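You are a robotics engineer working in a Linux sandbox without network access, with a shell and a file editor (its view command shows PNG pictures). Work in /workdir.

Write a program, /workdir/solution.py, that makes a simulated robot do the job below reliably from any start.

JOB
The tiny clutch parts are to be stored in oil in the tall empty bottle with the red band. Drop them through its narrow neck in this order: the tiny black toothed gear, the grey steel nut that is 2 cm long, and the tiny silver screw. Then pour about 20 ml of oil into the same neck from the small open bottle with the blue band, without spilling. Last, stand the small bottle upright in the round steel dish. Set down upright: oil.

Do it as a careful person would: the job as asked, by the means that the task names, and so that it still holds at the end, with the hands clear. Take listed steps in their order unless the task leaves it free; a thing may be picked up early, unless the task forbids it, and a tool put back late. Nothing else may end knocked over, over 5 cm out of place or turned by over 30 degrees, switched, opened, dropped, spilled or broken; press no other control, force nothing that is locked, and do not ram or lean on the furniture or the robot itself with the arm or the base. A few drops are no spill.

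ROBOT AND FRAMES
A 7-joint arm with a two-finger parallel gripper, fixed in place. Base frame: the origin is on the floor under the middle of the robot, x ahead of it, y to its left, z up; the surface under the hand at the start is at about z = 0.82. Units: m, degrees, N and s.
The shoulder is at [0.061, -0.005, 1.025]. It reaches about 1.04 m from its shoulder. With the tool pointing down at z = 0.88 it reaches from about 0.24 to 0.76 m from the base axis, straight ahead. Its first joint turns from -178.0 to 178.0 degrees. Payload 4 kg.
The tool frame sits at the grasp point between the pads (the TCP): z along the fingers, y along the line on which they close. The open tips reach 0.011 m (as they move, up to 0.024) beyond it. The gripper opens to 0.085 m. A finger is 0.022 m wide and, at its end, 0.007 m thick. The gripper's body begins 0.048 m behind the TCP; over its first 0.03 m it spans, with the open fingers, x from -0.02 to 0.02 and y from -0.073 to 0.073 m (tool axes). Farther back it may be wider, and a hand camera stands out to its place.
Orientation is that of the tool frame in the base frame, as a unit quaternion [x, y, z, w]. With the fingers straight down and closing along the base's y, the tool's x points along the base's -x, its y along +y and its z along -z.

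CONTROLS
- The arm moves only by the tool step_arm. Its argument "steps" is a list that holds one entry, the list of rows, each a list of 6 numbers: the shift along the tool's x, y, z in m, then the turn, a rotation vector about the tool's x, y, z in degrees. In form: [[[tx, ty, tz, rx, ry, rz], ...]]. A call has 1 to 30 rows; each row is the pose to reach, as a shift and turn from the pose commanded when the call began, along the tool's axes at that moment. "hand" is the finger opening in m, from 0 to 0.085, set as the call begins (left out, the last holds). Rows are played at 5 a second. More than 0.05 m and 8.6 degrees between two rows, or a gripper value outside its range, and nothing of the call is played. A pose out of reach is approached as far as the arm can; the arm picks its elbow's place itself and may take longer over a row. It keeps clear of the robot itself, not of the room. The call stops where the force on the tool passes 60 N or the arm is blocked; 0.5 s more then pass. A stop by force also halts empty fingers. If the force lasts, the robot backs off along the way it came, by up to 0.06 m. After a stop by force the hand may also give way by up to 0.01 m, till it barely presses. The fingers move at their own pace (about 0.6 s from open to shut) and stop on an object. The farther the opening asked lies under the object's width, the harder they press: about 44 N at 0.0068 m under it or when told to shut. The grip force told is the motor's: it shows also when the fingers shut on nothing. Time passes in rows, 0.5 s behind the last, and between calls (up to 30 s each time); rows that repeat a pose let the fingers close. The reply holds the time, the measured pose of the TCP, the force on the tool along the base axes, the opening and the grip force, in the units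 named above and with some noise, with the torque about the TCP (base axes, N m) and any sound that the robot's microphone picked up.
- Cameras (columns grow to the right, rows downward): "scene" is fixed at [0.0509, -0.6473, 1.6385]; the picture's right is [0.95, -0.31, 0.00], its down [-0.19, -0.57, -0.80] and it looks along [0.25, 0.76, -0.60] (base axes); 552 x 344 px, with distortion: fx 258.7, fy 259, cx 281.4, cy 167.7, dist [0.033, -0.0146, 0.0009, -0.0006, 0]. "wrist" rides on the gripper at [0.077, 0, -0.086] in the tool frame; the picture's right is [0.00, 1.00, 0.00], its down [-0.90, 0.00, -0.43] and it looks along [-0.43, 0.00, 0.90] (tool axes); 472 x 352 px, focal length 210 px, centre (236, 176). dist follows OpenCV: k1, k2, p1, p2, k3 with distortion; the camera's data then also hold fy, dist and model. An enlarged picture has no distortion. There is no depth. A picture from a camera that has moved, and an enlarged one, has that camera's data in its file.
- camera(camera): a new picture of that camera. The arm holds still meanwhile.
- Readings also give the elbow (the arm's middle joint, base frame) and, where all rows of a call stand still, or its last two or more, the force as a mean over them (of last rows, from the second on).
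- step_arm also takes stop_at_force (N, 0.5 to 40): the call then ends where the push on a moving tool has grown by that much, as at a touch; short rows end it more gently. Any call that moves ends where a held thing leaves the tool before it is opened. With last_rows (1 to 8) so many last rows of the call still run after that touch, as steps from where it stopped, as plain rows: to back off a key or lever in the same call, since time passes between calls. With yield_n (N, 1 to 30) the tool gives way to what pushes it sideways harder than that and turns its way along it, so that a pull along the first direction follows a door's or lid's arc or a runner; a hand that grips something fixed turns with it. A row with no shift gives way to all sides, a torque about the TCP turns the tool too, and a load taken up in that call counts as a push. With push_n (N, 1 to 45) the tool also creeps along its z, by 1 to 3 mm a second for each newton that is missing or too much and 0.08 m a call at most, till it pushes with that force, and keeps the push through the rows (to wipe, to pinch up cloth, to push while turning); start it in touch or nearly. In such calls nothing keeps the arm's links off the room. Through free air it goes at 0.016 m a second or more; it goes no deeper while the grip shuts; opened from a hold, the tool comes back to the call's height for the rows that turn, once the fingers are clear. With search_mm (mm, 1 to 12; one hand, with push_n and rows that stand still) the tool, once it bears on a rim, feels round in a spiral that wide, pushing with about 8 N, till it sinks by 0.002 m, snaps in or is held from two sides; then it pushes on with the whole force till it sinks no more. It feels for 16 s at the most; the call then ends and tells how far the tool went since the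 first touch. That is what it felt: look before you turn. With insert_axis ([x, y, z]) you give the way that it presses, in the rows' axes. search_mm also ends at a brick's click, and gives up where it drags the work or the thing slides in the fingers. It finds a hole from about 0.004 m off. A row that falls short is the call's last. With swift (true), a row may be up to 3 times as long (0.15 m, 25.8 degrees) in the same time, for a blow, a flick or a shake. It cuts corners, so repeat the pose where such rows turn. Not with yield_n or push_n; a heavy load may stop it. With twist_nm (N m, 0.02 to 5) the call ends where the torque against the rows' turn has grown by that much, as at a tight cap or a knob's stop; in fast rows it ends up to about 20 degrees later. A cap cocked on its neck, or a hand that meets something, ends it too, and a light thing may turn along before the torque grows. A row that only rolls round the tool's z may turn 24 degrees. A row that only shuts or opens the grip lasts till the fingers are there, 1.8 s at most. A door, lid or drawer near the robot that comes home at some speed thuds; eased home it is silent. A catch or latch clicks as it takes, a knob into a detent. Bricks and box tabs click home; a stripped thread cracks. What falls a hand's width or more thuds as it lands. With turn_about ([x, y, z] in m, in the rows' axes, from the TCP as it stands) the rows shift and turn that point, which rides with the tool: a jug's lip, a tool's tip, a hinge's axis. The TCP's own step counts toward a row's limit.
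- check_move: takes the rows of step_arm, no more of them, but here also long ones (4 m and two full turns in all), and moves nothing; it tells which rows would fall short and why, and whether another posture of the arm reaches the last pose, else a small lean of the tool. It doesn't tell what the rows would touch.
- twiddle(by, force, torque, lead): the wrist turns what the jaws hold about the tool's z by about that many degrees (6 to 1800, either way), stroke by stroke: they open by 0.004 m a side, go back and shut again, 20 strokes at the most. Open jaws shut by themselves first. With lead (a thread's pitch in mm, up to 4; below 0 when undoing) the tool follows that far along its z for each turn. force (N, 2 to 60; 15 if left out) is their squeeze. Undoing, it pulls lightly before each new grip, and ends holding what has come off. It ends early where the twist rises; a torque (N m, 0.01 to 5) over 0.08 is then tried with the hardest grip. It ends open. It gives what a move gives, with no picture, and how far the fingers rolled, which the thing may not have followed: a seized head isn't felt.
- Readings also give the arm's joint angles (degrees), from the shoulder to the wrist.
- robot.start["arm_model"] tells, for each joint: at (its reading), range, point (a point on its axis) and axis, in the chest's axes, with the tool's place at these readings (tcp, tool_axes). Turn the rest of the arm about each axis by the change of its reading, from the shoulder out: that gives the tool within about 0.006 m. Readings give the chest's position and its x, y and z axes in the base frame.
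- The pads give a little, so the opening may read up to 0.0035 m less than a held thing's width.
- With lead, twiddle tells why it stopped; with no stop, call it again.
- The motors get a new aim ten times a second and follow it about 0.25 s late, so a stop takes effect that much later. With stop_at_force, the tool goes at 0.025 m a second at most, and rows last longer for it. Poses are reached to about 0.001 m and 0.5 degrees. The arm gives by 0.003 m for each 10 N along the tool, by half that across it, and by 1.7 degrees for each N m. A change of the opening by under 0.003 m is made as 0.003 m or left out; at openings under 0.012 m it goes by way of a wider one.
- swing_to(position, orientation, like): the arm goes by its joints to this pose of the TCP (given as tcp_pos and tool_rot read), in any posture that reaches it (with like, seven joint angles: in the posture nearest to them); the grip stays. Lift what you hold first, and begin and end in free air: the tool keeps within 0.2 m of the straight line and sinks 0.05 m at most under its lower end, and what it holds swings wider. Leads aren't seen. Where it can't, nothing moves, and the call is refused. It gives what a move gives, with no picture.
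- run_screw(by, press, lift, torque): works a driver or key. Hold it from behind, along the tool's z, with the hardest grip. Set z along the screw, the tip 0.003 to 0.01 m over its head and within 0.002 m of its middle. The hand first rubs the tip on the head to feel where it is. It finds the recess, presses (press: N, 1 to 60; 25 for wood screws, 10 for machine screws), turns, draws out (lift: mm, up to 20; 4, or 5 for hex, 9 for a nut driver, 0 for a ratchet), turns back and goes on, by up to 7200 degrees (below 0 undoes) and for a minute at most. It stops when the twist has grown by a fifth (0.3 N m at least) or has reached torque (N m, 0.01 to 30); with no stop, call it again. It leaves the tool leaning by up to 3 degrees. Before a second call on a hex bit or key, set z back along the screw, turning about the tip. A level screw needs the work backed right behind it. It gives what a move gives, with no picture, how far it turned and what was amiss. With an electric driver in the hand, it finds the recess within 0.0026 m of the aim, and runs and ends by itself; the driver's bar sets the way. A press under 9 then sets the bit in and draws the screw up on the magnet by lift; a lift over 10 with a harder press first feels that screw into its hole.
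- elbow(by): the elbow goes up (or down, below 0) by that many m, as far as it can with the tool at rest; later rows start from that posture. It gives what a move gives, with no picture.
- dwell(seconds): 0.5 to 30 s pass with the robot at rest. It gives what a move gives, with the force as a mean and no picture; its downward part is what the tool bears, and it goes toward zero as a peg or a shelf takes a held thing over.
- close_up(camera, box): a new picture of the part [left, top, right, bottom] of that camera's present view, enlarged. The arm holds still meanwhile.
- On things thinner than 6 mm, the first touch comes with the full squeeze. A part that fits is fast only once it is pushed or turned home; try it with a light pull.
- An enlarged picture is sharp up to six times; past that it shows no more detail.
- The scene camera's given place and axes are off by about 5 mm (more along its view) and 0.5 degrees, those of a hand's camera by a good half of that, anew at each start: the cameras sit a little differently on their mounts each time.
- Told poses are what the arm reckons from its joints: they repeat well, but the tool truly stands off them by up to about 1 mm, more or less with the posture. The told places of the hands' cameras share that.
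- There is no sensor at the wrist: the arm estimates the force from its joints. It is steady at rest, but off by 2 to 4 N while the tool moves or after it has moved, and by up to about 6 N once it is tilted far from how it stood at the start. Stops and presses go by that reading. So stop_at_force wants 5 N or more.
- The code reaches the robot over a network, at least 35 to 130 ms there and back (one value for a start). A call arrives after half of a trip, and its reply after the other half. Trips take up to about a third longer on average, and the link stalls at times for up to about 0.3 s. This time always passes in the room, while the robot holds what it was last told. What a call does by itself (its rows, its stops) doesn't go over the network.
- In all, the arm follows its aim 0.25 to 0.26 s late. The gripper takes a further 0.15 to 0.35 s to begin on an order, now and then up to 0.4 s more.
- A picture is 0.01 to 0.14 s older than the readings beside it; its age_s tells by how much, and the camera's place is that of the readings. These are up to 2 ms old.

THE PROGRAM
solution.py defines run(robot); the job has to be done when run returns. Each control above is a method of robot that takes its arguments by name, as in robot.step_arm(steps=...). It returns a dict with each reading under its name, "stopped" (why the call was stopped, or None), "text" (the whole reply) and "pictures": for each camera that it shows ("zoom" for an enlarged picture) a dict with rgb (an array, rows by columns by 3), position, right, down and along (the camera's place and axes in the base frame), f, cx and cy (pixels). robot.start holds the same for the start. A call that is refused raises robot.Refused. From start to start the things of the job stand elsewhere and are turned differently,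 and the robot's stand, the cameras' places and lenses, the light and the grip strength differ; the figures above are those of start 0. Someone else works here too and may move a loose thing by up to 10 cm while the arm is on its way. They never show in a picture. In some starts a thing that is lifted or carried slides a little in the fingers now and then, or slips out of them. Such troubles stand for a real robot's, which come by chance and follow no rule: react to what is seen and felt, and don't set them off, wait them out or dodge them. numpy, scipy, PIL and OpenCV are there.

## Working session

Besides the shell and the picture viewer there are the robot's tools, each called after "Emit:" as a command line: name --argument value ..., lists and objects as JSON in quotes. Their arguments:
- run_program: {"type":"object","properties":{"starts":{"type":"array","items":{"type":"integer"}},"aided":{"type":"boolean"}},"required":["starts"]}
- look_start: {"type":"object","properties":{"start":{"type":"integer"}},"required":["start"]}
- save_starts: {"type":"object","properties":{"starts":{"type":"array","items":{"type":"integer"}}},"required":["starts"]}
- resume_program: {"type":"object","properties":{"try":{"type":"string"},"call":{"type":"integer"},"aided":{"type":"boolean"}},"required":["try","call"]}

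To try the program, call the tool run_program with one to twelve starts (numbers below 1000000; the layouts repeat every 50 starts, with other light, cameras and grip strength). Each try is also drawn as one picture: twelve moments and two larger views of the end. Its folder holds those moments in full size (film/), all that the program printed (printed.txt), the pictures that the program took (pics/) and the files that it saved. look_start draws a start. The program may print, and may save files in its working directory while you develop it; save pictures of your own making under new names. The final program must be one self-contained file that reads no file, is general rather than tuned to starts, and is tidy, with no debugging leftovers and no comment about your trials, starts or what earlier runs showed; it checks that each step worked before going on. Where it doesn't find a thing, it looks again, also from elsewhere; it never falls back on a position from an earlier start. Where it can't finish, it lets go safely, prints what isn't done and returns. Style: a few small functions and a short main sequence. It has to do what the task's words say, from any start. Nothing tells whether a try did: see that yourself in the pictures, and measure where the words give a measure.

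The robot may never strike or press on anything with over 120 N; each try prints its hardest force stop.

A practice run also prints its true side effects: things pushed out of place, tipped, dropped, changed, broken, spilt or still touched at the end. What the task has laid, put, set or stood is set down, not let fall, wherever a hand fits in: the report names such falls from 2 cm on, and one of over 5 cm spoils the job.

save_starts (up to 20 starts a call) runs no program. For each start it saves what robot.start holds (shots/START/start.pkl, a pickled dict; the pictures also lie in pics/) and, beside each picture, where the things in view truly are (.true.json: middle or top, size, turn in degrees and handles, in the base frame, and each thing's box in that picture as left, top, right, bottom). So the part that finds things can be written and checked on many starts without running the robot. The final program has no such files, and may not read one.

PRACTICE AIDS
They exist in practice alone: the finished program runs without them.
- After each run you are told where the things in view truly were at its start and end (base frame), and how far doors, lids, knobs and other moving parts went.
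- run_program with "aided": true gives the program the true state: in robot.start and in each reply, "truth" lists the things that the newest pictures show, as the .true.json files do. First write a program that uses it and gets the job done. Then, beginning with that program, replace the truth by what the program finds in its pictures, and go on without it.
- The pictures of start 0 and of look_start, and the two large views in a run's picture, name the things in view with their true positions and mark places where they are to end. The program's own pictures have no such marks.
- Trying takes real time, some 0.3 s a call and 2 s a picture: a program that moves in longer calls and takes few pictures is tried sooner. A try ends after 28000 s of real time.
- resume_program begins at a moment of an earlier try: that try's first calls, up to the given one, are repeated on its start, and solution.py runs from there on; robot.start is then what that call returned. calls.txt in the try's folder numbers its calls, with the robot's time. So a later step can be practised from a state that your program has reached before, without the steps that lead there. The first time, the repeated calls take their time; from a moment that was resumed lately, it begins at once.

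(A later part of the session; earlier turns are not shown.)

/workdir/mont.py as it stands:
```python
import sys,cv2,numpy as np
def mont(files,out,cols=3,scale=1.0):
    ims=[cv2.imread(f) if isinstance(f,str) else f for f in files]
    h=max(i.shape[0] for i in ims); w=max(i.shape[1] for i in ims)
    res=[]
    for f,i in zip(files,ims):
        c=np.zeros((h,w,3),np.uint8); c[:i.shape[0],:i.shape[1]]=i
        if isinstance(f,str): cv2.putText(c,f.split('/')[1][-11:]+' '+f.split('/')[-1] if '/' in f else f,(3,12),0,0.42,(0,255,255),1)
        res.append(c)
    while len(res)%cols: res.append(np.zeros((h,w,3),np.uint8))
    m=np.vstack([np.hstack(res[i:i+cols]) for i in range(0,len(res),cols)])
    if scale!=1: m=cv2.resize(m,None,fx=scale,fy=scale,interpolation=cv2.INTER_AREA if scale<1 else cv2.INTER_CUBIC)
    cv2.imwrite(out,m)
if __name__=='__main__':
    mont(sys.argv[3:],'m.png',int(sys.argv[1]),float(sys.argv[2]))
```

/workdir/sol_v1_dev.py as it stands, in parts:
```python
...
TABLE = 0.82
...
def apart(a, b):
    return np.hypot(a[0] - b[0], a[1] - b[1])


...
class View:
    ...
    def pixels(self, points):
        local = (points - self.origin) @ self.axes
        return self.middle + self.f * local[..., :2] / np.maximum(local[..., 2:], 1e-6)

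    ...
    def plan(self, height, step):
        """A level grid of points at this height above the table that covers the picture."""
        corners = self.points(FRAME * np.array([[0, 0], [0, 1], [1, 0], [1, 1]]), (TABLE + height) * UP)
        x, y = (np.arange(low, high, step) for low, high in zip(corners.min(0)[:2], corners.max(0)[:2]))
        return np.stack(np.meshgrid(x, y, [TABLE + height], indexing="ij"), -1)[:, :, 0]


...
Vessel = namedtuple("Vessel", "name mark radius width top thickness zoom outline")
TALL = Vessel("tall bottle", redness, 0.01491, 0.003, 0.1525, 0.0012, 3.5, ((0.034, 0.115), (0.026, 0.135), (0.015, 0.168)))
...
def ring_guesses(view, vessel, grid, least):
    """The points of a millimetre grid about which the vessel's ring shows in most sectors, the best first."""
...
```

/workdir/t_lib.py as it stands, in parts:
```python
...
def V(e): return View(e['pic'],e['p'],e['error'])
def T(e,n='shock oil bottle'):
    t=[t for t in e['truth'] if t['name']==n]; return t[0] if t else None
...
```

```bash
cd /workdir && cat src/g_oil.py src/h_main.py; cat dev_hook.py; cat t_sum.py t_show.py t_lib.py
```

```text
# ---------------------------------------------------------------- the oil bottle

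class Hold(namedtuple("Hold", "collar pitch")):
    """The oil bottle in the hand: its band's middle in the tool frame, and the pitch at which it is upright."""

    @property
    def turn(self):
        return Rot.from_euler("y", 90 + self.pitch, degrees=True)

    def point(self, height, forward=0.0):
        return self.collar + self.turn.apply([-forward, 0, height - OIL.top])


def first_hold():
    hold = Hold(np.zeros(3), BOTTLE_PITCH)
    return hold._replace(collar=-hold.point(BOTTLE_GRIP_HEIGHT))


def track(arm):
    """Look how the bottle sits in the hand; return the view, and whether it has slid."""
    hold, pose = arm.hold, arm.pose
    top, turn = pose.point + pose.turn.apply(hold.collar), pose.turn * hold.turn
    view = arm.look(top, 2.5)
    to_camera = CAMERA_PLACE - hold.collar
    facing = np.degrees(np.arctan2(-to_camera[2], to_camera[0]))
    for guess in ring_guesses(view, OIL, patch(top, 0.032, turn), 0.2)[:2]:
        fit = fit_ring(view, OIL, guess, turn, (-30, facing - 2 - hold.pitch))
        if fit and arm.holding:
            collar = view.tool.inv().apply(fit[0] - view.tcp)
            slid = np.linalg.norm(collar - hold.collar) > 0.0012
            say("  track", view.scores, 1000 * collar, hold.pitch + fit[1], len(fit[2]), slid, "tilt", pose.pitch - hold.pitch, true_tilt())  #DEV
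            if slid:
                arm.hold = Hold(collar, hold.pitch + fit[1])
            return view, slid
    raise Trouble("the oil bottle is not seen in the hand")


def plan_side(arm, hold, foot, others):
    """The pose from the side that has the held bottle stand at `foot`, well clear of the other vessels."""
    options = []
    for turn in range(-120, 121, 10):
        pose = bringing(hold.point(0), foot, bearing(foot) + turn, hold.pitch)
        poses = [pose, pose.backed(0.03), pose.backed(0.06)]
        if reachable(*poses, *(p.at_height(CARRY_HEIGHT) for p in poses)):
            gap = min(room(p, BOTTLE_OPENING, {vessel: arm.places[vessel] for vessel in others}) for p in poses)
            options.append((min(gap, 0.03) - 0.0001 * abs(turn), gap, pose))
    _, gap, pose = max(options, key=lambda option: option[0], default=(0, 0, None))
    say("  side", gap, pose and pose.heading - bearing(foot))  #DEV
    if gap < 0.004:
        raise Trouble("there is no room for the hand beside the oil bottle")
    return pose


def take_bottle(arm):
    """Take the oil bottle from the side and lift it, unless it is in the hand already."""
    if arm.hold and arm.holding:
        return
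    arm.hold = None
    arm.grip(BOTTLE_OPENING)
    place = find_vessel(arm, OIL)
    pose = plan_side(arm, first_hold(), place, (TALL, DISH))
    arm.travel(pose.backed(0.06).at_height(CARRY_HEIGHT))
    arm.swing(pose.backed(0.06).at_height(CARRY_HEIGHT))
    arm.go(pose.backed(0.06), step=0.03)
    if not sight(arm, OIL, place) or apart(place, arm.places[OIL]) > 0.005:
        raise Trouble("the oil bottle is not where it was")
    pose = pose.shifted((arm.places[OIL] - place) / 2)
    arm.go(pose, step=0.012)
    arm.grip(0.0)
    say("  gripped bottle", arm.reply["width"], arm.reply["finger_force"])  #DEV
    if not 0.033 < arm.reply["width"] < 0.041:
        release(arm)
        raise Trouble("the oil bottle was not caught")
    arm.hold = first_hold()
    track(arm)
    arm.go(pose.shifted(0.03 * UP), step=0.01)
    track(arm)


def release(arm):
    arm.grip(BOTTLE_OPENING)
    arm.hold = None
    arm.go(arm.pose.backed(0.06), step=0.012)


def oil_in_neck(arm, view):
    """Whether oil has run up the neck far enough to hide the far side of the blue band."""
    centre = view.tcp + view.tool.apply(arm.hold.collar)
    band = circle(centre, OIL.radius - np.array([0.0008, 0.0013, 0.0018]), view.tool * arm.hold.turn, range(170, 191, 2))
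    say("    blue", float(view.sample(blueness(view.rgb), band).mean()))  #DEV
    return view.sample(blueness(view.rgb), band).mean() < 0.05


def tilt_to(arm, heading, *tilts):
    """Tilt the held bottle with its lip over the tall bottle's neck."""
    poses = []
    for tilt in tilts:
        back = np.interp(tilt, [0, 40], [0.03, 0.003])
        height = np.interp(tilt, [0, 40, 60, 90], [0.085, 0.04, 0.015, 0.006])
        lip = arm.places[TALL] + (NECK_TOP + height) * UP - back * toward(heading)
        poses.append(bringing(arm.hold.point(LIP_HEIGHT, LIP_RADIUS), lip, heading, arm.hold.pitch + tilt))
    arm.go(*poses, step=0.02, turn=4)


def dose(arm, heading, tilt):
    """Tilt on until oil shows in the neck, then by as much again as lets the asked amount run out."""
    while arm.last_tilt is None:
        view, slid = track(arm)
        if not slid and oil_in_neck(arm, view):
            arm.last_tilt = tilt + DEGREES_TO_LIP + OIL_ML / ML_PER_DEGREE
            say("  onset", tilt, arm.last_tilt)  #DEV
        elif tilt > 95:
            raise Trouble("no oil comes")
        tilt += -4 if slid else 1
        tilt_to(arm, heading, tilt)
    for tilt in [*np.arange(tilt + 1, arm.last_tilt), *[arm.last_tilt] * 5, *[arm.last_tilt - DEGREES_TO_LIP - 4] * 2]:
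        track(arm)
        tilt_to(arm, heading, tilt)
    if oil_in_neck(arm, track(arm)[0]):
        raise Trouble("too little oil has run out")


def pour_oil(arm):
    take_bottle(arm)
    arm.travel(viewpoint(arm, arm.places[TALL]))
    if not sight(arm, TALL, arm.places[TALL], 0.3):
        find_vessel(arm, TALL)
    level(arm)  #DEV
    heading = bearing(arm.places[TALL]) + 85 * arm.side
    try:
        for tilt in (0, 20, 40, 52, 62):
            track(arm)
            tilt_to(arm, heading, tilt)
            aim = arm.places[TALL]
            if tilt >= 40 and not (sight(arm, TALL, aim, 0.3) and apart(aim, arm.places[TALL]) < 0.004):
                raise Trouble("the tall bottle is not where it was")
        dose(arm, heading, tilt)
    finally:
        if arm.holding:
            tilt_to(arm, heading, *(tilt for tilt in (60, 40) if tilt < arm.pose.pitch - arm.hold.pitch), 0)
    level(arm)  #DEV


def set_down(arm, foot, others):
    """Stand the held bottle at `foot` and draw the hand back."""
    for height in (0.1, 0.04, 0.012):
        track(arm)
        pose = plan_side(arm, arm.hold, foot, others)
        (arm.travel if height == 0.1 else arm.go)(pose.shifted(height * UP))
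    arm.go(pose.shifted(-0.01 * UP), step=0.002, stop_at_force=6)
    say("  set", 1000 * (arm.pose.point - pose.point), arm.reply["stopped"])  #DEV
    if arm.pose.point[2] > pose.point[2] + 0.007:
        raise Trouble("something is under the oil bottle")
    arm.places[OIL] = np.r_[foot[:2], TABLE]
    release(arm)


def stand_in_dish(arm):
    take_bottle(arm)
    track(arm)
    arm.travel(viewpoint(arm, arm.places[DISH]))
    if not sight(arm, DISH, arm.places[DISH], 0.35):
        find_vessel(arm, DISH)
    set_down(arm, arm.places[DISH] + DISH_FLOOR * UP, (TALL,))
    arm.travel(viewpoint(arm, arm.places[OIL]))
    if not (sight(arm, OIL, arm.places[OIL]) and sight(arm, DISH, arm.places[DISH], 0.35)
            and apart(arm.places[OIL], arm.places[DISH]) < 0.022):
        raise Trouble("the oil bottle does not stand in the dish")


# ---------------------------------------------------------------- the job

def attempt(arm, step, tries=4):
    """Run a step until it works; return what went wrong last, or None."""
    for _ in range(tries):
        try:
            return step(arm)
        except (Trouble, arm.robot.Refused) as trouble:
            say("TROUBLE", trouble, where())  #DEV
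            problem = trouble
    return problem


def let_go(arm):
    """Put down what the hand holds, and lift it clear."""
    if arm.holding and arm.hold:
        set_down(arm, arm.places[OIL], (TALL, DISH))
    elif arm.holding:
        put_down(arm)
    arm.rise()


def run(robot):
    arm = Arm(robot)
    steps = [("find the bottles and the dish", survey),
             ("drop in the gear", lambda arm: store_part(arm, GEAR)),
             ("drop in the nut", lambda arm: store_part(arm, NUT)),
             ("drop in the screw", lambda arm: store_part(arm, SCREW)),
             ("pour the oil", pour_oil),
             ("stand the oil bottle in the dish", stand_in_dish)]
    for number, (name, step) in enumerate(steps):
        say("STEP", name, arm.reply["clock"])  #DEV
        problem = attempt(arm, step)
        if problem:
            attempt(arm, let_go)
            print(f"Stopped, as {problem}. Not done: {', '.join(name for name, _ in steps[number:])}.")
            return


# ================= practice harness (not part of the final program)
import pickle, traceback, builtins, inspect
LOG, OUT, TR = [], [], {}
def say(*a):
    OUT.append(' '.join(np.array2string(np.array(x),precision=4,suppress_small=True,max_line_width=200) if isinstance(x,np.ndarray) else (f'{x:.4g}' if isinstance(x,float) else str(x)) for x in a))
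def where():
    return '<'.join(f.function for f in inspect.stack(0)[2:8] if f.function not in ('call','look','move','go','run','<genexpr>','<listcomp>','<lambda>'))
TRUE_NAMES={'tall bottle':'fuel bottle','oil bottle':'shock oil bottle','dish':'steel parts dish'}
def miss(name,p):
    t=TR.get(TRUE_NAMES[name]); return (1000*(p[:2]-t['centre'][:2])).round(1) if t and t['centre'] else ''
def nearest(p):
    ts=[t for t in TR.values() if t['centre']]
    if not ts: return ''
    t=min(ts,key=lambda t:apart(t['centre'],p)); return f"{t['name']} {1000*apart(t['centre'],p):.1f}"
def true_tilt(): return TR.get('shock oil bottle',{}).get('tilt')
def inhand(arm):
    ts=[TR[n] for n in ('pinion gear','clutch nut','clutch screw') if n in TR and TR[n]['centre']]
    if not ts: return ''
    t=min(ts,key=lambda t:np.linalg.norm(arm.pose.point-t['centre'])); return f"{t['name']} off neck {(1000*(np.array(t['centre'])-TR['fuel bottle']['centre'])).round(1)}"
OIL_RADIUS=0.0178
def yellowness(rgb):
    return (rgb[..., :2].mean(-1) - rgb[..., 2]) / (rgb[..., 1] + rgb[..., 2] + 40)


def level(arm):
    """The oil in the held bottle in ml, from the width of its surface while the bottle is upright."""
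    track(arm)
    arm.travel(viewpoint(arm, arm.places[TALL]))
    arm.wait(1.5)
    view, _ = track(arm)
    image, turn = yellowness(cv2.GaussianBlur(view.rgb, (0, 0), 0.8)), view.tool * arm.hold.turn
    levels, sides, edges = np.arange(0.008, 0.057, 0.00025), np.r_[50:105:2, -50:-105:-2], []
    for level in levels:
        centre = view.tcp + view.tool.apply(arm.hold.point(level))
        inside, outside = view.sample(image, circle(centre, OIL_RADIUS + np.array([-0.0003, 0.0003]), turn, sides)).T
        edges.append(np.clip(np.nan_to_num(inside - outside), -0.05, 0.05).mean())
    edges=np.array(edges); k=np.flatnonzero(edges>0.6*edges.max())[-1]
    while k>0 and edges[k-1]>=edges[k]: k-=1
    say("LEVEL", 1000 * levels[np.argmax(edges)], float(max(edges)), 'outer', 1000*levels[k])


class Spy:
    def __init__(s, robot):
        s.r=robot; s.start=robot.start; s.Refused=robot.Refused; s.last=robot.start; s.n=0; s.tag=''
        for t in robot.start.get('truth',[]): TR[t['name']]=t
    def __getattr__(s, name):
        def call(**kw):
            s.n+=1
            r=getattr(s.r,name)(**kw)
            if 'tcp_pos' in r: s.last=r
            if r.get('stopped'): say('  STOP',s.n,where(),r['stopped'][:70],r.get('tcp_pos'))
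            if r.get('heard'): say('  heard',s.n,r['heard'])
            for t in r.get('truth',[]) if r.get('pictures') else []:
                o=TR.get(t['name'])
                if o and o['centre'] and t['centre'] and t['name'] in ('fuel bottle','shock oil bottle','steel parts dish','pinion gear','clutch nut','clutch screw') and max(t['centre'][2],o['centre'][2])<0.906 and abs(t['centre'][2]-o['centre'][2])<0.008 and apart(o['centre'],t['centre'])>0.003: say('  MOVED',s.n,t['name'],o['centre'],t['centre'])
                TR[t['name']]=t
            if r.get('pictures'):
                LOG.append(dict(tag=s.tag or where(),n=s.n,pic=list(r['pictures'].values())[0],truth=r.get('truth',[]),p=np.array(s.last['tcp_pos']),q=s.last['tool_rot'],clock=s.last['clock'],width=s.last['width'],joints=s.last['joint angles'],error=ARM[0].error.copy() if ARM else None))
            return r
        return call
ARM=[]
_init=Arm.__init__
def _spy_init(self,robot): _init(self,robot); ARM[:]=[self]
Arm.__init__=_spy_init
_run=globals().get('dev_main') or run
def run(robot):
    spy=Spy(robot)
    try: _run(spy)
    except Exception: say(traceback.format_exc())
    finally:
        say('end',spy.n,spy.last['clock'])
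        pickle.dump(LOG,open('log.pkl','wb')); open('log.txt','w').write('\n'.join(OUT)+'\n')
import sys,re,glob
from t_lib import *
for r in sorted(sum((glob.glob(f'runs/{a}*') for a in sys.argv[1:]),[])):
    txt=open(r+'/log.txt').read(); L=getlog(r); last={}
    for e in L:
        for t in e['truth']:
            if t['centre']: last[t['name']]=t
    ins=[]
    if 'fuel bottle' in last:
        F=last['fuel bottle']['centre']
        ins=[f"{1000*apart(last[n]['centre'],F):.0f}/{1000*(last[n]['centre'][2]-TABLE):.0f}" for n in ('pinion gear','clutch nut','clutch screw') if n in last]
    lv=[(float(a),float(b)) for a,b in re.findall(r'LEVEL (\S+) \S+ outer (\S+)',txt)]
    print(r[5:],'parts',ins,'levels',lv,'ml',round(lv[0][1]-lv[-1][1],1) if lv else None,'onset',re.findall(r'onset (\S+)',txt),'thuds',txt.count('thud'),'slides',len(re.findall(r'track.*True',txt)),'cal',re.findall(r'calibration.*\] (\S+ \d)',txt),txt.splitlines()[-1])
    for l in txt.splitlines():
        if re.search('trouble|TROUBLE|MOVED|Error|STOP(?!.*set_down)',l): print('     ',l[:150])
from t_lib import *
import sys
run=sys.argv[1]; tags=sys.argv[2].split(','); cols=int(sys.argv[3]) if len(sys.argv)>3 else 3
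L=getlog('runs/'+run)
ims=[lab(e,f"{e.get('n','')} {e['tag']}") for e in L if any(e['tag']==t or (t.endswith('*') and e['tag'].startswith(t[:-1])) or str(e.get('n',''))==t for t in tags)]
mont(ims,'m.png',cols,float(sys.argv[4]) if len(sys.argv)>4 else 1.0)
import glob
exec(''.join(open(f).read() for f in sorted(glob.glob('src/*.py'))))
def say(*a): pass
from tools import *
from tools import log as getlog
np.set_printoptions(precision=4,suppress=True,linewidth=200)
def V(e): return View(e['pic'],e['p'],e['error'])
def T(e,n='shock oil bottle'):
    t=[t for t in e['truth'] if t['name']==n]; return t[0] if t else None
POURS=['015_start7','015_start26','016_start26','016_start19']
```

```bash
cd /workdir && cat runs/019_start3/log.txt | cut -c1-200 | tail -40; echo ------; cat runs/019_start8/log.txt | cut -c1-170 | grep -v "blue\|track" | head -120
```

```text
  pinch -10 90 0.006 0.001499 0.1428
  gripped gear 0.0088 34.6 [-0.521   0.2004  0.    ] [-0.6, 0.8, 0.3]
  sight tall bottle [0.9109] 85 [0.2 0.3]
  drop 0.0088 pinion gear off neck [ 1.  0. 89.]
  heard 93 thud
  blob gear [0.6297 0.1173] 9 6.3 [1.64 0.03 1.05] False clutch screw 1.4
STEP drop in the nut 161.4
  blob nut [0.6301 0.1172] 9 5.4 [1.76 0.05 1.03] False clutch screw 1.2
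  blob nut [0.7178 0.1047] 11.1 10.1 [1.5  0.04 1.05] True clutch nut 1.3
  pinch 10 90 0.004 0.0003 0.154
  gripped nut 0.0084 33.9 [-0.0004  0.7241 -0.1   ] [-0.6, 1.3, 0.9]
  sight tall bottle [0.9066] 85 [0.3 0.3]
  drop 0.0084 clutch nut off neck [ 1.  0. 93.]
  heard 130 thud
  blob nut [0.6297 0.1172] 8.8 5.6 [1.7  0.04 1.02] False clutch screw 1.2
STEP drop in the screw 213.6
  blob screw [0.6301 0.1173] 8.8 5.4 [1.69 0.06 1.03] True clutch screw 1.3
  pinch -1.517 90 0 0.0069 0.0694
  gripped screw 0.0092 34.3 [ 0.8366 -0.4639  1.2   ] [-0.7, 0.6, 1.0]
  sight tall bottle [0.8934] 83 [0.  0.3]
  drop 0.0092 clutch screw off neck [-1. -1. 93.]
  heard 165 thud
STEP pour the oil 258.1
  sight oil bottle [1.0077] 90 [0.  0.1]
  side 0.03973 -50
  sight oil bottle [1.0078] 90 [-0.1 -0. ]
  gripped bottle 0.0372 34.5
  track [1.0075 0.2599 0.2063] [ 27.9097   0.0125 -23.1205] 38.87 90 False tilt -0.264 0
TROUBLE the oil bottle is not seen in the hand <module><_run_code<_run_module_as_main
  sight tall bottle [0.8659] 60 [-0.2  0.7]
TROUBLE the oil bottle is not seen in the hand <module><_run_code<_run_module_as_main
  sight tall bottle [0.8495] 60 [-0.1  0.6]
TROUBLE the oil bottle is not seen in the hand <module><_run_code<_run_module_as_main
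  sight tall bottle [0.8635] 50 [-0.2  0.6]
TROUBLE the oil bottle is not seen in the hand <module><_run_code<_run_module_as_main
TROUBLE the oil bottle is not seen in the hand <module><_run_code<_run_module_as_main
TROUBLE the oil bottle is not seen in the hand <module><_run_code<_run_module_as_main
TROUBLE the oil bottle is not seen in the hand <module><_run_code<_run_module_as_main
TROUBLE the oil bottle is not seen in the hand <module><_run_code<_run_module_as_main
end 204 293.9
------
STEP find the bottles and the dish 0
  sight tall bottle [0.938] 90 [2.1 0.4]
  sight tall bottle [0.5238] 61 [1.1 0.8]
  sight tall bottle [0.7776] 78 [ 0.4 -0.2]
  sight tall bottle [0.9356] 90 [0.8 0.7]
  sight tall bottle [0.9329] 90 [2.  0.8]
  sight tall bottle [0.9209] 90 [ 1.2 -0.6]
  sight tall bottle [0.7739] 84 [1.1 0.6]
calibration [-0.1055 -0.5239  3.006  -3.9158  4.5891 -0.7462] 0.1083 6
  no sight tall bottle []
TROUBLE the tall bottle was not found <module><_run_code<_run_module_as_main
  sight tall bottle [0.9981] 90 [1.3 0. ]
  sight tall bottle [0.4801] 62 [ 0.6 -0. ]
  sight tall bottle [0.8104] 84 [0.6 0.2]
  sight tall bottle [1.0058] 90 [0.9 0.2]
  sight tall bottle [1.0058] 90 [0.9 0.1]
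  sight tall bottle [1.0057] 90 [ 1.1 -0. ]
  sight tall bottle [0.7692] 77 [ 1.  -0.2]
calibration [-0.6983 -0.1531  2.8128 -1.3353  3.4311 -1.3359] 0.1234 6
  sight tall bottle [1.0006] 90 [ 1. -0.]
  sight oil bottle [1.0071] 90 [0.7 0.9]
  sight dish [1.0066] 0 [-0.1 -1.1]
STEP drop in the gear 467.6
  blob gear [ 0.2555 -0.0404] 9 8.1 [1.61 0.01 0.52] False fuel bottle 251.8
  blob gear [0.5807 0.0673] 9 5.8 [1.42 0.03 1.02] False clutch screw 1.5
  blob gear [0.6549 0.0394] 10 9.3 [1.55 0.92 0.83] True pinion gear 1.0
  blob gear [ 0.6931 -0.0157] 12.6 11.7 [1.9  0.01 0.47] False thrust ring 1.1
  blob gear [0.6548 0.0394] 9.4 9 [1.41 0.86 0.24] True pinion gear 0.9
  blob gear [0.6691 0.0543] 11.3 10.9 [1.41 0.09 0.93] False clutch nut 0.7
  blob gear [ 0.693  -0.0156] 11.5 11.8 [1.9  0.02 0.46] False thrust ring 1.1
  blob gear [0.2294 0.159 ] 9.9 7.8 [1.42 0.02 0.67] False shock oil bottle 261.7
  blob gear [0.5808 0.0674] 8.8 5.6 [1.41 0.02 1.01] False clutch screw 1.6
  blob gear [0.6549 0.0395] 9.8 9 [1.55 0.94 0.23] True pinion gear 1.1
  pinch -10 90 0.006 0.0009591 0.05887
  gripped gear 0.0089 27.1 [-0.0132 -0.1852 -0.3   ] [-2.0, 1.7, 1.3]
  sight tall bottle [0.85] 84 [ 0.7 -0. ]
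  drop 0.0089 pinion gear off neck [ 0.  0. 90.]
  heard 276 thud
  blob gear [0.5807 0.0673] 8.8 5.8 [1.39 0.02 1.  ] False clutch screw 1.5
  blob gear [0.6692 0.0547] 10.9 10 [1.51 0.05 1.06] False clutch nut 0.4
  blob gear [ 0.6932 -0.0161] 12 11.2 [1.81 0.01 0.5 ] False thrust ring 1.2
STEP drop in the nut 571.3
  blob nut [0.5807 0.0674] 9 6.2 [1.46 0.03 1.03] False clutch screw 1.6
  blob nut [0.6691 0.0547] 11.2 10.1 [1.51 0.04 1.08] True clutch nut 0.3
  pinch 5 90 0.004 0.001079 0.07666
  gripped nut 0.0084 26.6 [0.19   0.2176 0.7   ] [0.3, 0.0, 0.5]
  sight tall bottle [0.821] 84 [0.8 0. ]
  drop 0.0084 clutch nut off neck [ 0.  0. 92.]
  heard 317 thud
  MOVED 320 pinion gear [0.492, 0.046, 0.828] [0.493, 0.043, 0.828]
  blob nut [0.5809 0.0675] 8.6 5.8 [1.43 0.03 1.01] False clutch screw 1.8
  blob nut [ 0.6934 -0.0158] 12.1 11.2 [1.76 0.01 0.52] False thrust ring 1.4
STEP drop in the screw 622.1
  blob screw [0.581  0.0675] 8.8 5.6 [1.45 0.03 1.02] True clutch screw 1.8
  pinch -0.6879 97 0 0.006 0.0098
  STOP 345 play<pick<store_part<attempt stopped in row 11: the force on the tool changed by as much as was ask [0.5835, 0.0677, 0.8458]
  gripped screw 0 16.6 [0.5807 1.0728 4.2383] [-0.3, 0.9, 5.4]
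  trouble the screw was not caught
  blob screw [0.5801 0.0665] 8.8 5.5 [1.5  0.02 1.  ] True clutch screw 1.8
  pinch -13.98 97 -0.002 0.006232 0.009508
  gripped screw 0.0079 26.9 [ 0.1415 -0.1052  1.2383] [-0.7, 0.3, 2.5]
  STOP 364 play<rise<travel<drop<store_part stopped in row 6: the held thing left the tool; the commanded pose is  [0.5837, 0.0659, 1.0501]
  heard 364 thud
  trouble what the fingers held slipped out
  MOVED 366 clutch screw [0.579, 0.065, 0.822] [0.554, 0.105, 0.822]
  blob screw [0.5553 0.1045] 9.2 6.4 [1.24 0.07 1.02] True clutch screw 1.4
  pinch 47.54 97 -0.002 0.005938 0.008631
  gripped screw 0.0091 11.1 [0.1919 0.5023 1.2383] [-1.0, 1.1, 5.1]
  sight tall bottle [0.8096] 85 [ 0.8 -0.7]
  drop 0.0091 clutch screw off neck [-1.  0. 89.]
  heard 386 thud
  blob screw [ 0.6936 -0.0158] 11.5 11.3 [1.86 0.   0.48] False thrust ring 1.6
STEP pour the oil 718.2
  no sight oil bottle [0.5392]
  sight oil bottle [1.0066] 90 [0.8 0.8]
  side 0.1677 -30
  sight oil bottle [1.0067] 90 [0.1 0.4]
  gripped bottle 0.0372 26.7
  no sight tall bottle []
  no sight tall bottle []
  no sight tall bottle []
  no sight tall bottle []
  no sight tall bottle []
  no sight tall bottle []
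  no sight tall bottle []
  no sight tall bottle [0.5603]
  no sight tall bottle []
TROUBLE the tall bottle was not found <module><_run_code<_run_module_as_main
  sight tall bottle [0.4136] 54 [0.4 0.7]
LEVEL 46 0.03876 outer 46
  sight tall bottle [0.7871] 75 [ 1.  -0.3]
  sight tall bottle [0.7883] 86 [ 1.2 -0.6]
  sight tall bottle [0.7387] 86 [ 1.2 -0.6]
  onset 80 92.26
LEVEL 26 0.02886 outer 26
STEP stand the oil bottle in the dish 1084
  sight dish [0.9499] 0 [0.9 0.9]
  side 0.1714 -20
  side 0.1714 -20
  side 0.1714 -20
  STOP 632 play<set_down<stand_in_dish<attempt stopped in row 11: the force on the tool changed by as much as was ask [0.5426, -0.3998, 0.8596]
  set [ 0.0509 -0.2609  0.296 ] stopped in row 11: the force on the tool changed by as much as was asked; the commanded pose now lies on the row's line, as far along as t
  sight oil bottle [1.0075] 90 [ 0.2 -0.7]
  sight dish [0.9579] 0 [ 0.9 -1.1]
end 638 1110
```

View /workdir/start0/pics/000_scene.png

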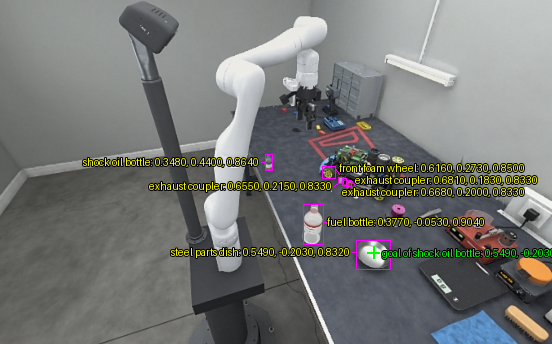

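```bash
cd /workdir && cat tools.py | head -40; python - <<'E'
from t_lib import *
for r in ('019_start3','019_start8'):
    L=getlog('runs/'+r)
    print(r,[(e['n'],e['tag'][:22]) for e in L if (r[-1]=='3' and e['n']>170) or (r[-1]=='8' and e['n']<60)])
E
```

```text
import json,cv2,numpy as np,glob,pickle
from mont import mont
def load(f):
    p=json.load(open(f.replace('.png','.json')))
    for k in ('position','right','down','along'): p[k]=np.array(p[k])
    p['rgb']=cv2.imread(f)[...,::-1].copy()
    return p
def log(run): return pickle.load(open(glob.glob(f'runs/{run}*/log.pkl')[0] if '/' not in run else run+'/log.pkl','rb'))
def lab(e,txt=None):
    im=np.ascontiguousarray(e['pic']['rgb'][...,::-1]); cv2.putText(im,txt or e['tag'],(3,14),0,0.5,(0,255,255),1); return im
019_start3 [(172, 'guesses<search<find_pa'), (174, 'guesses<search<find_pa'), (176, 'guesses<search<find_pa'), (179, 'guesses<search<find_ve'), (181, 'sight<find_vessel<take'), (185, 'sight<take_bottle<pour'), (188, 'track<take_bottle<pour'), (190, 'track<take_bottle<pour'), (193, 'sight<pour_oil<attempt'), (194, 'track<level<pour_oil<a'), (196, 'sight<pour_oil<attempt'), (197, 'track<level<pour_oil<a'), (199, 'sight<pour_oil<attempt'), (200, 'track<level<pour_oil<a'), (201, 'track<set_down<let_go<'), (202, 'track<set_down<let_go<'), (203, 'track<set_down<let_go<'), (204, 'track<set_down<let_go<')]
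019_start8 [(3, 'guesses<search<find_ve'), (5, 'guesses<search<find_ve'), (7, 'guesses<search<find_ve'), (9, 'guesses<search<find_ve'), (11, 'guesses<search<find_ve'), (13, 'guesses<search<find_ve'), (15, 'guesses<search<find_ve'), (17, 'guesses<search<find_ve'), (20, 'guesses<search<find_ve'), (22, 'guesses<search<find_ve'), (25, 'guesses<search<find_ve'), (28, 'guesses<search<find_ve'), (30, 'guesses<search<find_ve'), (32, 'sight<find_vessel<cali'), (34, 'sight<calibrate<survey'), (36, 'sight<calibrate<survey'), (38, 'sight<calibrate<survey'), (40, 'sight<calibrate<survey'), (42, 'sight<calibrate<survey'), (44, 'sight<calibrate<survey'), (46, 'guesses<search<find_ve'), (48, 'guesses<search<find_ve'), (50, 'guesses<search<find_ve'), (52, 'guesses<search<find_ve'), (54, 'guesses<search<find_ve'), (56, 'guesses<search<find_ve'), (58, 'guesses<search<find_ve')]
```

```bash
cd /workdir && python t_show.py 019_start3 "185,188,190,193" 2 1 && cp m.png m1.png && python t_show.py 019_start8 "3,5,30,32,46,48" 3 1
```

```text
(no output)
```

View /workdir/m1.png

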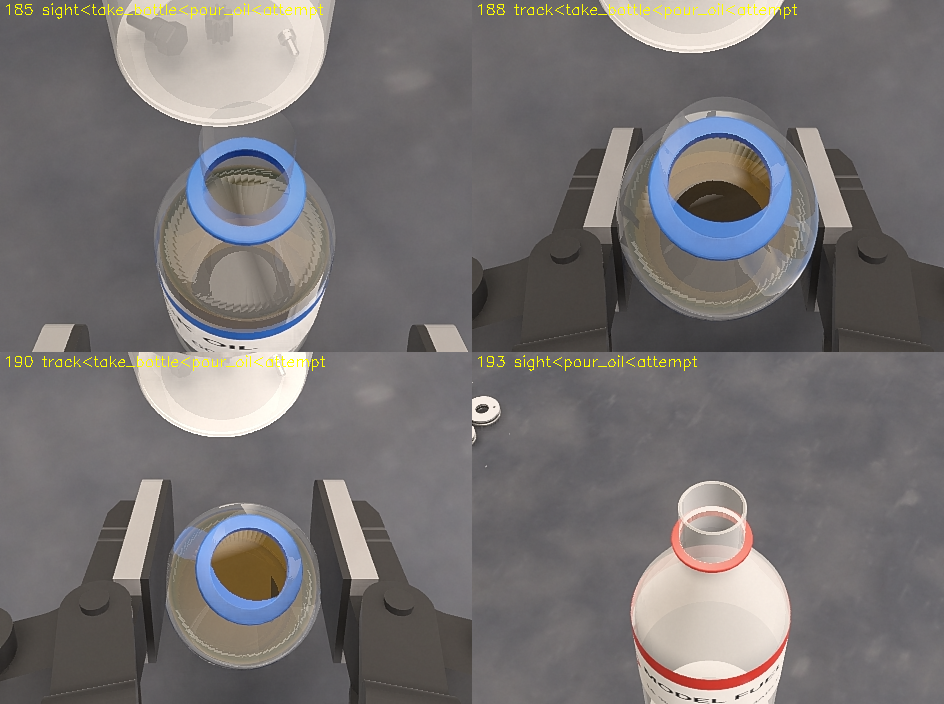

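View /workdir/m.png

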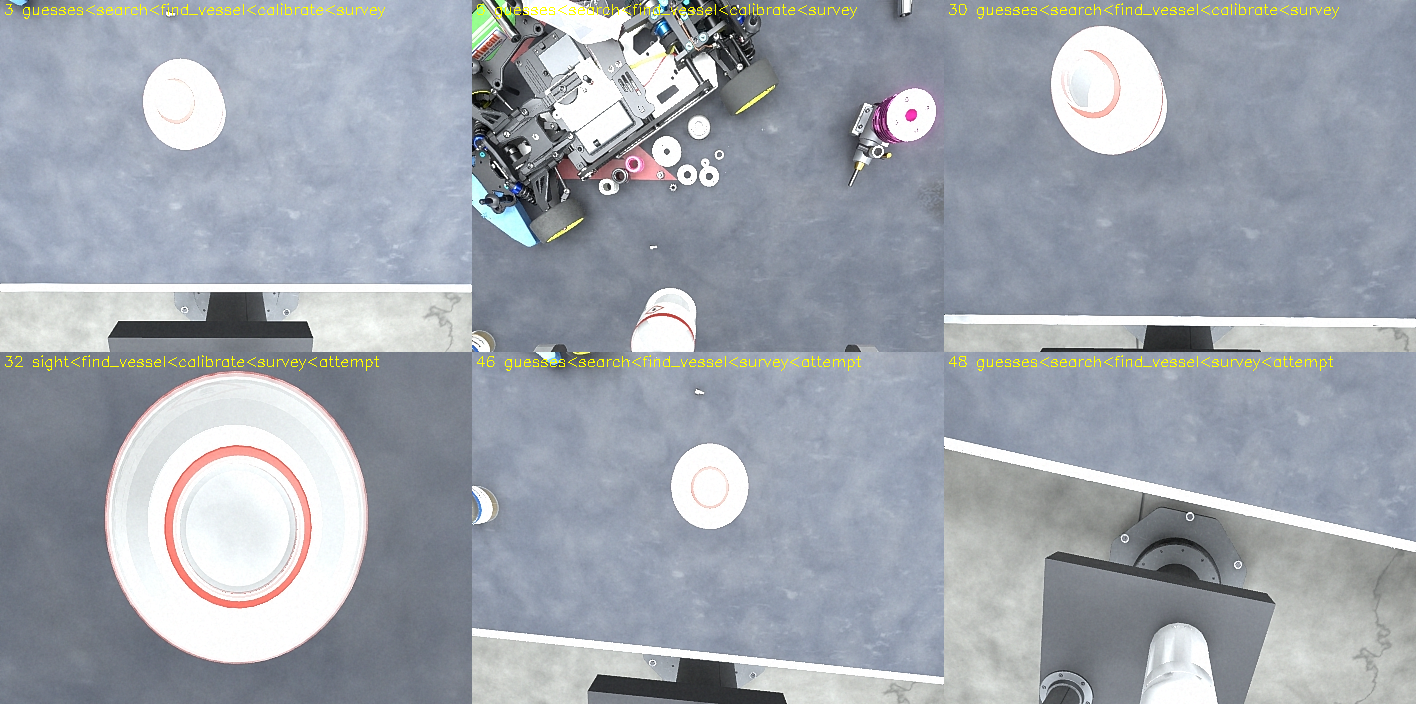

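```bash
cd /workdir && ls runs/019_start8 | head; sed -n 340,366p runs/019_start8/calls.txt | cut -c1-300; grep -h "  set " runs/019_start8/log.txt; grep -h "gripped screw" runs/01[89]*/log.txt
```

```text
calls.txt
film
film.png
log.pkl
log.txt
pics
printed.txt
solution.py
340 629.5 s close_up
341 631.4 s step_arm
342 631.5 s close_up
343 633.1 s step_arm
344 636.0 s step_arm
345 638.8 s step_arm
346 640.8 s step_arm
347 643.1 s step_arm
348 645.1 s step_arm
349 647.4 s step_arm
350 647.5 s close_up
351 649.9 s step_arm
352 649.9 s close_up
353 650.9 s step_arm
354 651.0 s close_up
355 652.3 s step_arm
356 652.4 s close_up
357 654.3 s step_arm
358 654.3 s close_up
359 656.0 s step_arm
360 658.9 s step_arm
361 661.6 s step_arm
362 663.8 s step_arm
363 665.3 s step_arm
364 666.9 s step_arm
365 669.3 s step_arm
366 669.3 s close_up
  set [ 0.0509 -0.2609  0.296 ] stopped in row 11: the force on the tool changed by as much as was asked; the commanded pose now lies on the row's line, as far along as the tool got
  gripped screw 0.0088 44.1 [-0.0685 -0.2885  0.6   ] [0.4, 0.4, 1.3]
  gripped screw 0.0089 30.2 [ 0.0766 -0.4059  1.1   ] [-0.4, -0.3, 4.7]
  gripped screw 0.0083 22.5 [0.4522 0.3997 1.8   ] [0.9, -1.3, 2.8]
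  gripped screw 0.0086 31 [ 0.173  -0.6439  0.8   ] [-0.3, -0.5, 0.2]
  gripped screw 0.0092 34.3 [ 0.8366 -0.4639  1.2   ] [-0.7, 0.6, 1.0]
  gripped screw 0.0092 22.4 [0.7775 0.1238 1.    ] [0.8, 1.2, 3.2]
  gripped screw 0 16.6 [0.5807 1.0728 4.2383] [-0.3, 0.9, 5.4]
  gripped screw 0.0079 26.9 [ 0.1415 -0.1052  1.2383] [-0.7, 0.3, 2.5]
  gripped screw 0.0091 11.1 [0.1919 0.5023 1.2383] [-1.0, 1.1, 5.1]
```

```bash
cd /workdir && cat > t_body.py <<'E'
from t_lib import *
BODY=Vessel("b",edginess,0.0355,0.003,0.112,0,3.5,())
for r in sorted(glob.glob('runs/01[89]*')):
    for e in getlog(r):
        if 'guesses<search<find_vessel' in e['tag'] and e['width']>0.05:
            t=T(e,'fuel bottle')
            if not t or not t['centre']: continue
            v=V(e); c=np.array(t['centre']); px=v.pixels(np.r_[c[:2],TABLE+0.115])
            if not (40<px[0]<432 and 40<px[1]<312): continue
            out=[]
            for ves in (TALL,BODY):
                g=ring_guesses(v,ves,v.plan(ves.top,0.001),0.2)
                out.append([(round(1000*apart(p,c)),round(float(s),2)) for p,s in zip(g[:3],v.scores)])
            print(r[5:],e['n'],round(1000*apart(v.origin,c)),round(v.origin[2]-TABLE,2),*out)
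E
python t_body.py
```

```text
018_start0 3 107 0.48 [(5, 0.77)] [(8, 0.94), (187, 0.54), (91, 0.33)]
018_start0 19 4 0.48 [(0, 1.01)] [(0, 1.01), (218, 0.48), (110, 0.45)]
018_start0 23 104 0.48 [(1, 0.76)] [(3, 0.91), (187, 0.48), (97, 0.46)]
018_start0 27 172 0.48 [(1, 0.71), (41, 0.24)] [(4, 0.8), (215, 0.44), (101, 0.32)]
018_start0 41 104 0.49 [(0, 0.8)] [(2, 0.89), (186, 0.5), (97, 0.41)]
019_start21 19 1 0.48 [(1, 1.01)] [(1, 1.01), (159, 0.41), (178, 0.28)]
019_start21 27 36 0.48 [(1, 0.77)] [(1, 1.01), (133, 0.31), (114, 0.29)]
019_start21 37 36 0.48 [(1, 0.8)] [(0, 1.01), (114, 0.3), (133, 0.27)]
019_start24 3 183 0.48 [(1, 0.63), (42, 0.22)] [(4, 0.86), (174, 0.51), (193, 0.34)]
019_start24 19 1 0.48 [(1, 1.01)] [(1, 1.01), (120, 0.38), (114, 0.36)]
019_start24 23 183 0.48 [(1, 0.66), (42, 0.23)] [(5, 0.82), (175, 0.52), (293, 0.4)]
019_start24 27 103 0.48 [(0, 0.77)] [(2, 0.94), (77, 0.3), (267, 0.28)]
019_start24 37 182 0.48 [(1, 0.65), (42, 0.21)] [(4, 0.83), (176, 0.54), (194, 0.37)]
019_start24 41 103 0.48 [(1, 0.78)] [(2, 0.93), (268, 0.26), (60, 0.26)]
019_start26 3 61 0.48 [(1, 0.8)] [(1, 0.89), (235, 0.63), (236, 0.49)]
019_start26 19 3 0.48 [(0, 1.01)] [(1, 1.01), (169, 0.61), (231, 0.33)]
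019_start26 23 56 0.48 [(1, 0.85)] [(2, 0.96), (233, 0.63), (235, 0.53)]
019_start26 27 57 0.48 [(0, 0.86)] [(2, 0.94), (233, 0.62), (235, 0.53)]
019_start26 31 165 0.48 [(1, 0.73), (40, 0.2)] [(4, 0.73), (205, 0.37), (187, 0.32)]
019_start26 149 143 0.48 [(1, 0.78)] [(4, 0.8), (256, 0.26), (60, 0.22)]
019_start3 19 4 0.48 [(1, 1.0)] [(1, 1.01), (151, 0.35), (167, 0.3)]
019_start3 33 26 0.48 [(1, 0.81)] [(1, 1.01), (148, 0.35), (165, 0.31)]
019_start3 179 91 0.48 [(1, 0.79)] [(2, 1.01), (168, 0.27), (304, 0.26)]
019_start7 3 159 0.48 [(4, 0.72), (37, 0.22)] [(3, 0.66), (151, 0.49), (269, 0.4)]
019_start7 19 2 0.48 [(1, 0.99)] [(0, 1.01), (231, 0.42), (114, 0.41)]
019_start7 23 161 0.48 [(0, 0.73), (39, 0.22)] [(5, 0.68), (154, 0.49), (155, 0.47)]
019_start7 27 161 0.48 [(1, 0.74), (39, 0.21)] [(5, 0.69), (155, 0.5), (154, 0.5)]
019_start7 143 92 0.48 [(1, 0.85)] [(3, 0.92), (162, 0.44), (101, 0.32)]
019_start8 3 52 0.48 [] [(1, 0.87), (198, 0.52), (195, 0.37)]
019_start8 9 155 0.48 [(143, 0.49), (136, 0.38), (39, 0.23)] [(5, 0.73), (213, 0.36), (274, 0.23)]
019_start8 30 51 0.38 [(3, 0.47)] [(2, 0.98), (271, 0.31), (187, 0.28)]
019_start8 46 1 0.48 [] [(1, 1.01), (239, 0.37), (187, 0.31)]
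019_start8 52 201 0.48 [(181, 0.33), (2, 0.26), (138, 0.24)] [(4, 0.65), (285, 0.28), (121, 0.25)]
019_start8 78 1 0.38 [(1, 0.21)] [(1, 1.01), (176, 0.32), (175, 0.32)]
019_start8 116 1 0.48 [] [(1, 1.01), (187, 0.44), (239, 0.34)]
019_start8 122 202 0.48 [(181, 0.33), (138, 0.26), (2, 0.26)] [(4, 0.65), (122, 0.25), (284, 0.25)]
019_start8 148 2 0.38 [(1, 0.38)] [(1, 1.01), (176, 0.29), (229, 0.27)]
019_start8 164 1 0.48 [(1, 0.36)] [(1, 1.01), (239, 0.34), (186, 0.33)]
019_start8 170 200 0.48 [(2, 0.33), (182, 0.33), (44, 0.23)] [(5, 0.63), (286, 0.29), (217, 0.25)]
019_start8 196 1 0.38 [(1, 0.34)] [(1, 1.01), (140, 0.2)]
019_start8 200 52 0.48 [(0, 0.3)] [(1, 1.01), (198, 0.49), (194, 0.39)]
019_start8 206 156 0.48 [(115, 0.29), (1, 0.26), (40, 0.23)] [(4, 0.72), (209, 0.39), (105, 0.26)]
019_start8 210 51 0.48 [(1, 0.34)] [(2, 1.01), (197, 0.46), (245, 0.41)]
019_start8 216 156 0.48 [(2, 0.36), (134, 0.35), (141, 0.34)] [(4, 0.73), (210, 0.4), (106, 0.26)]
```

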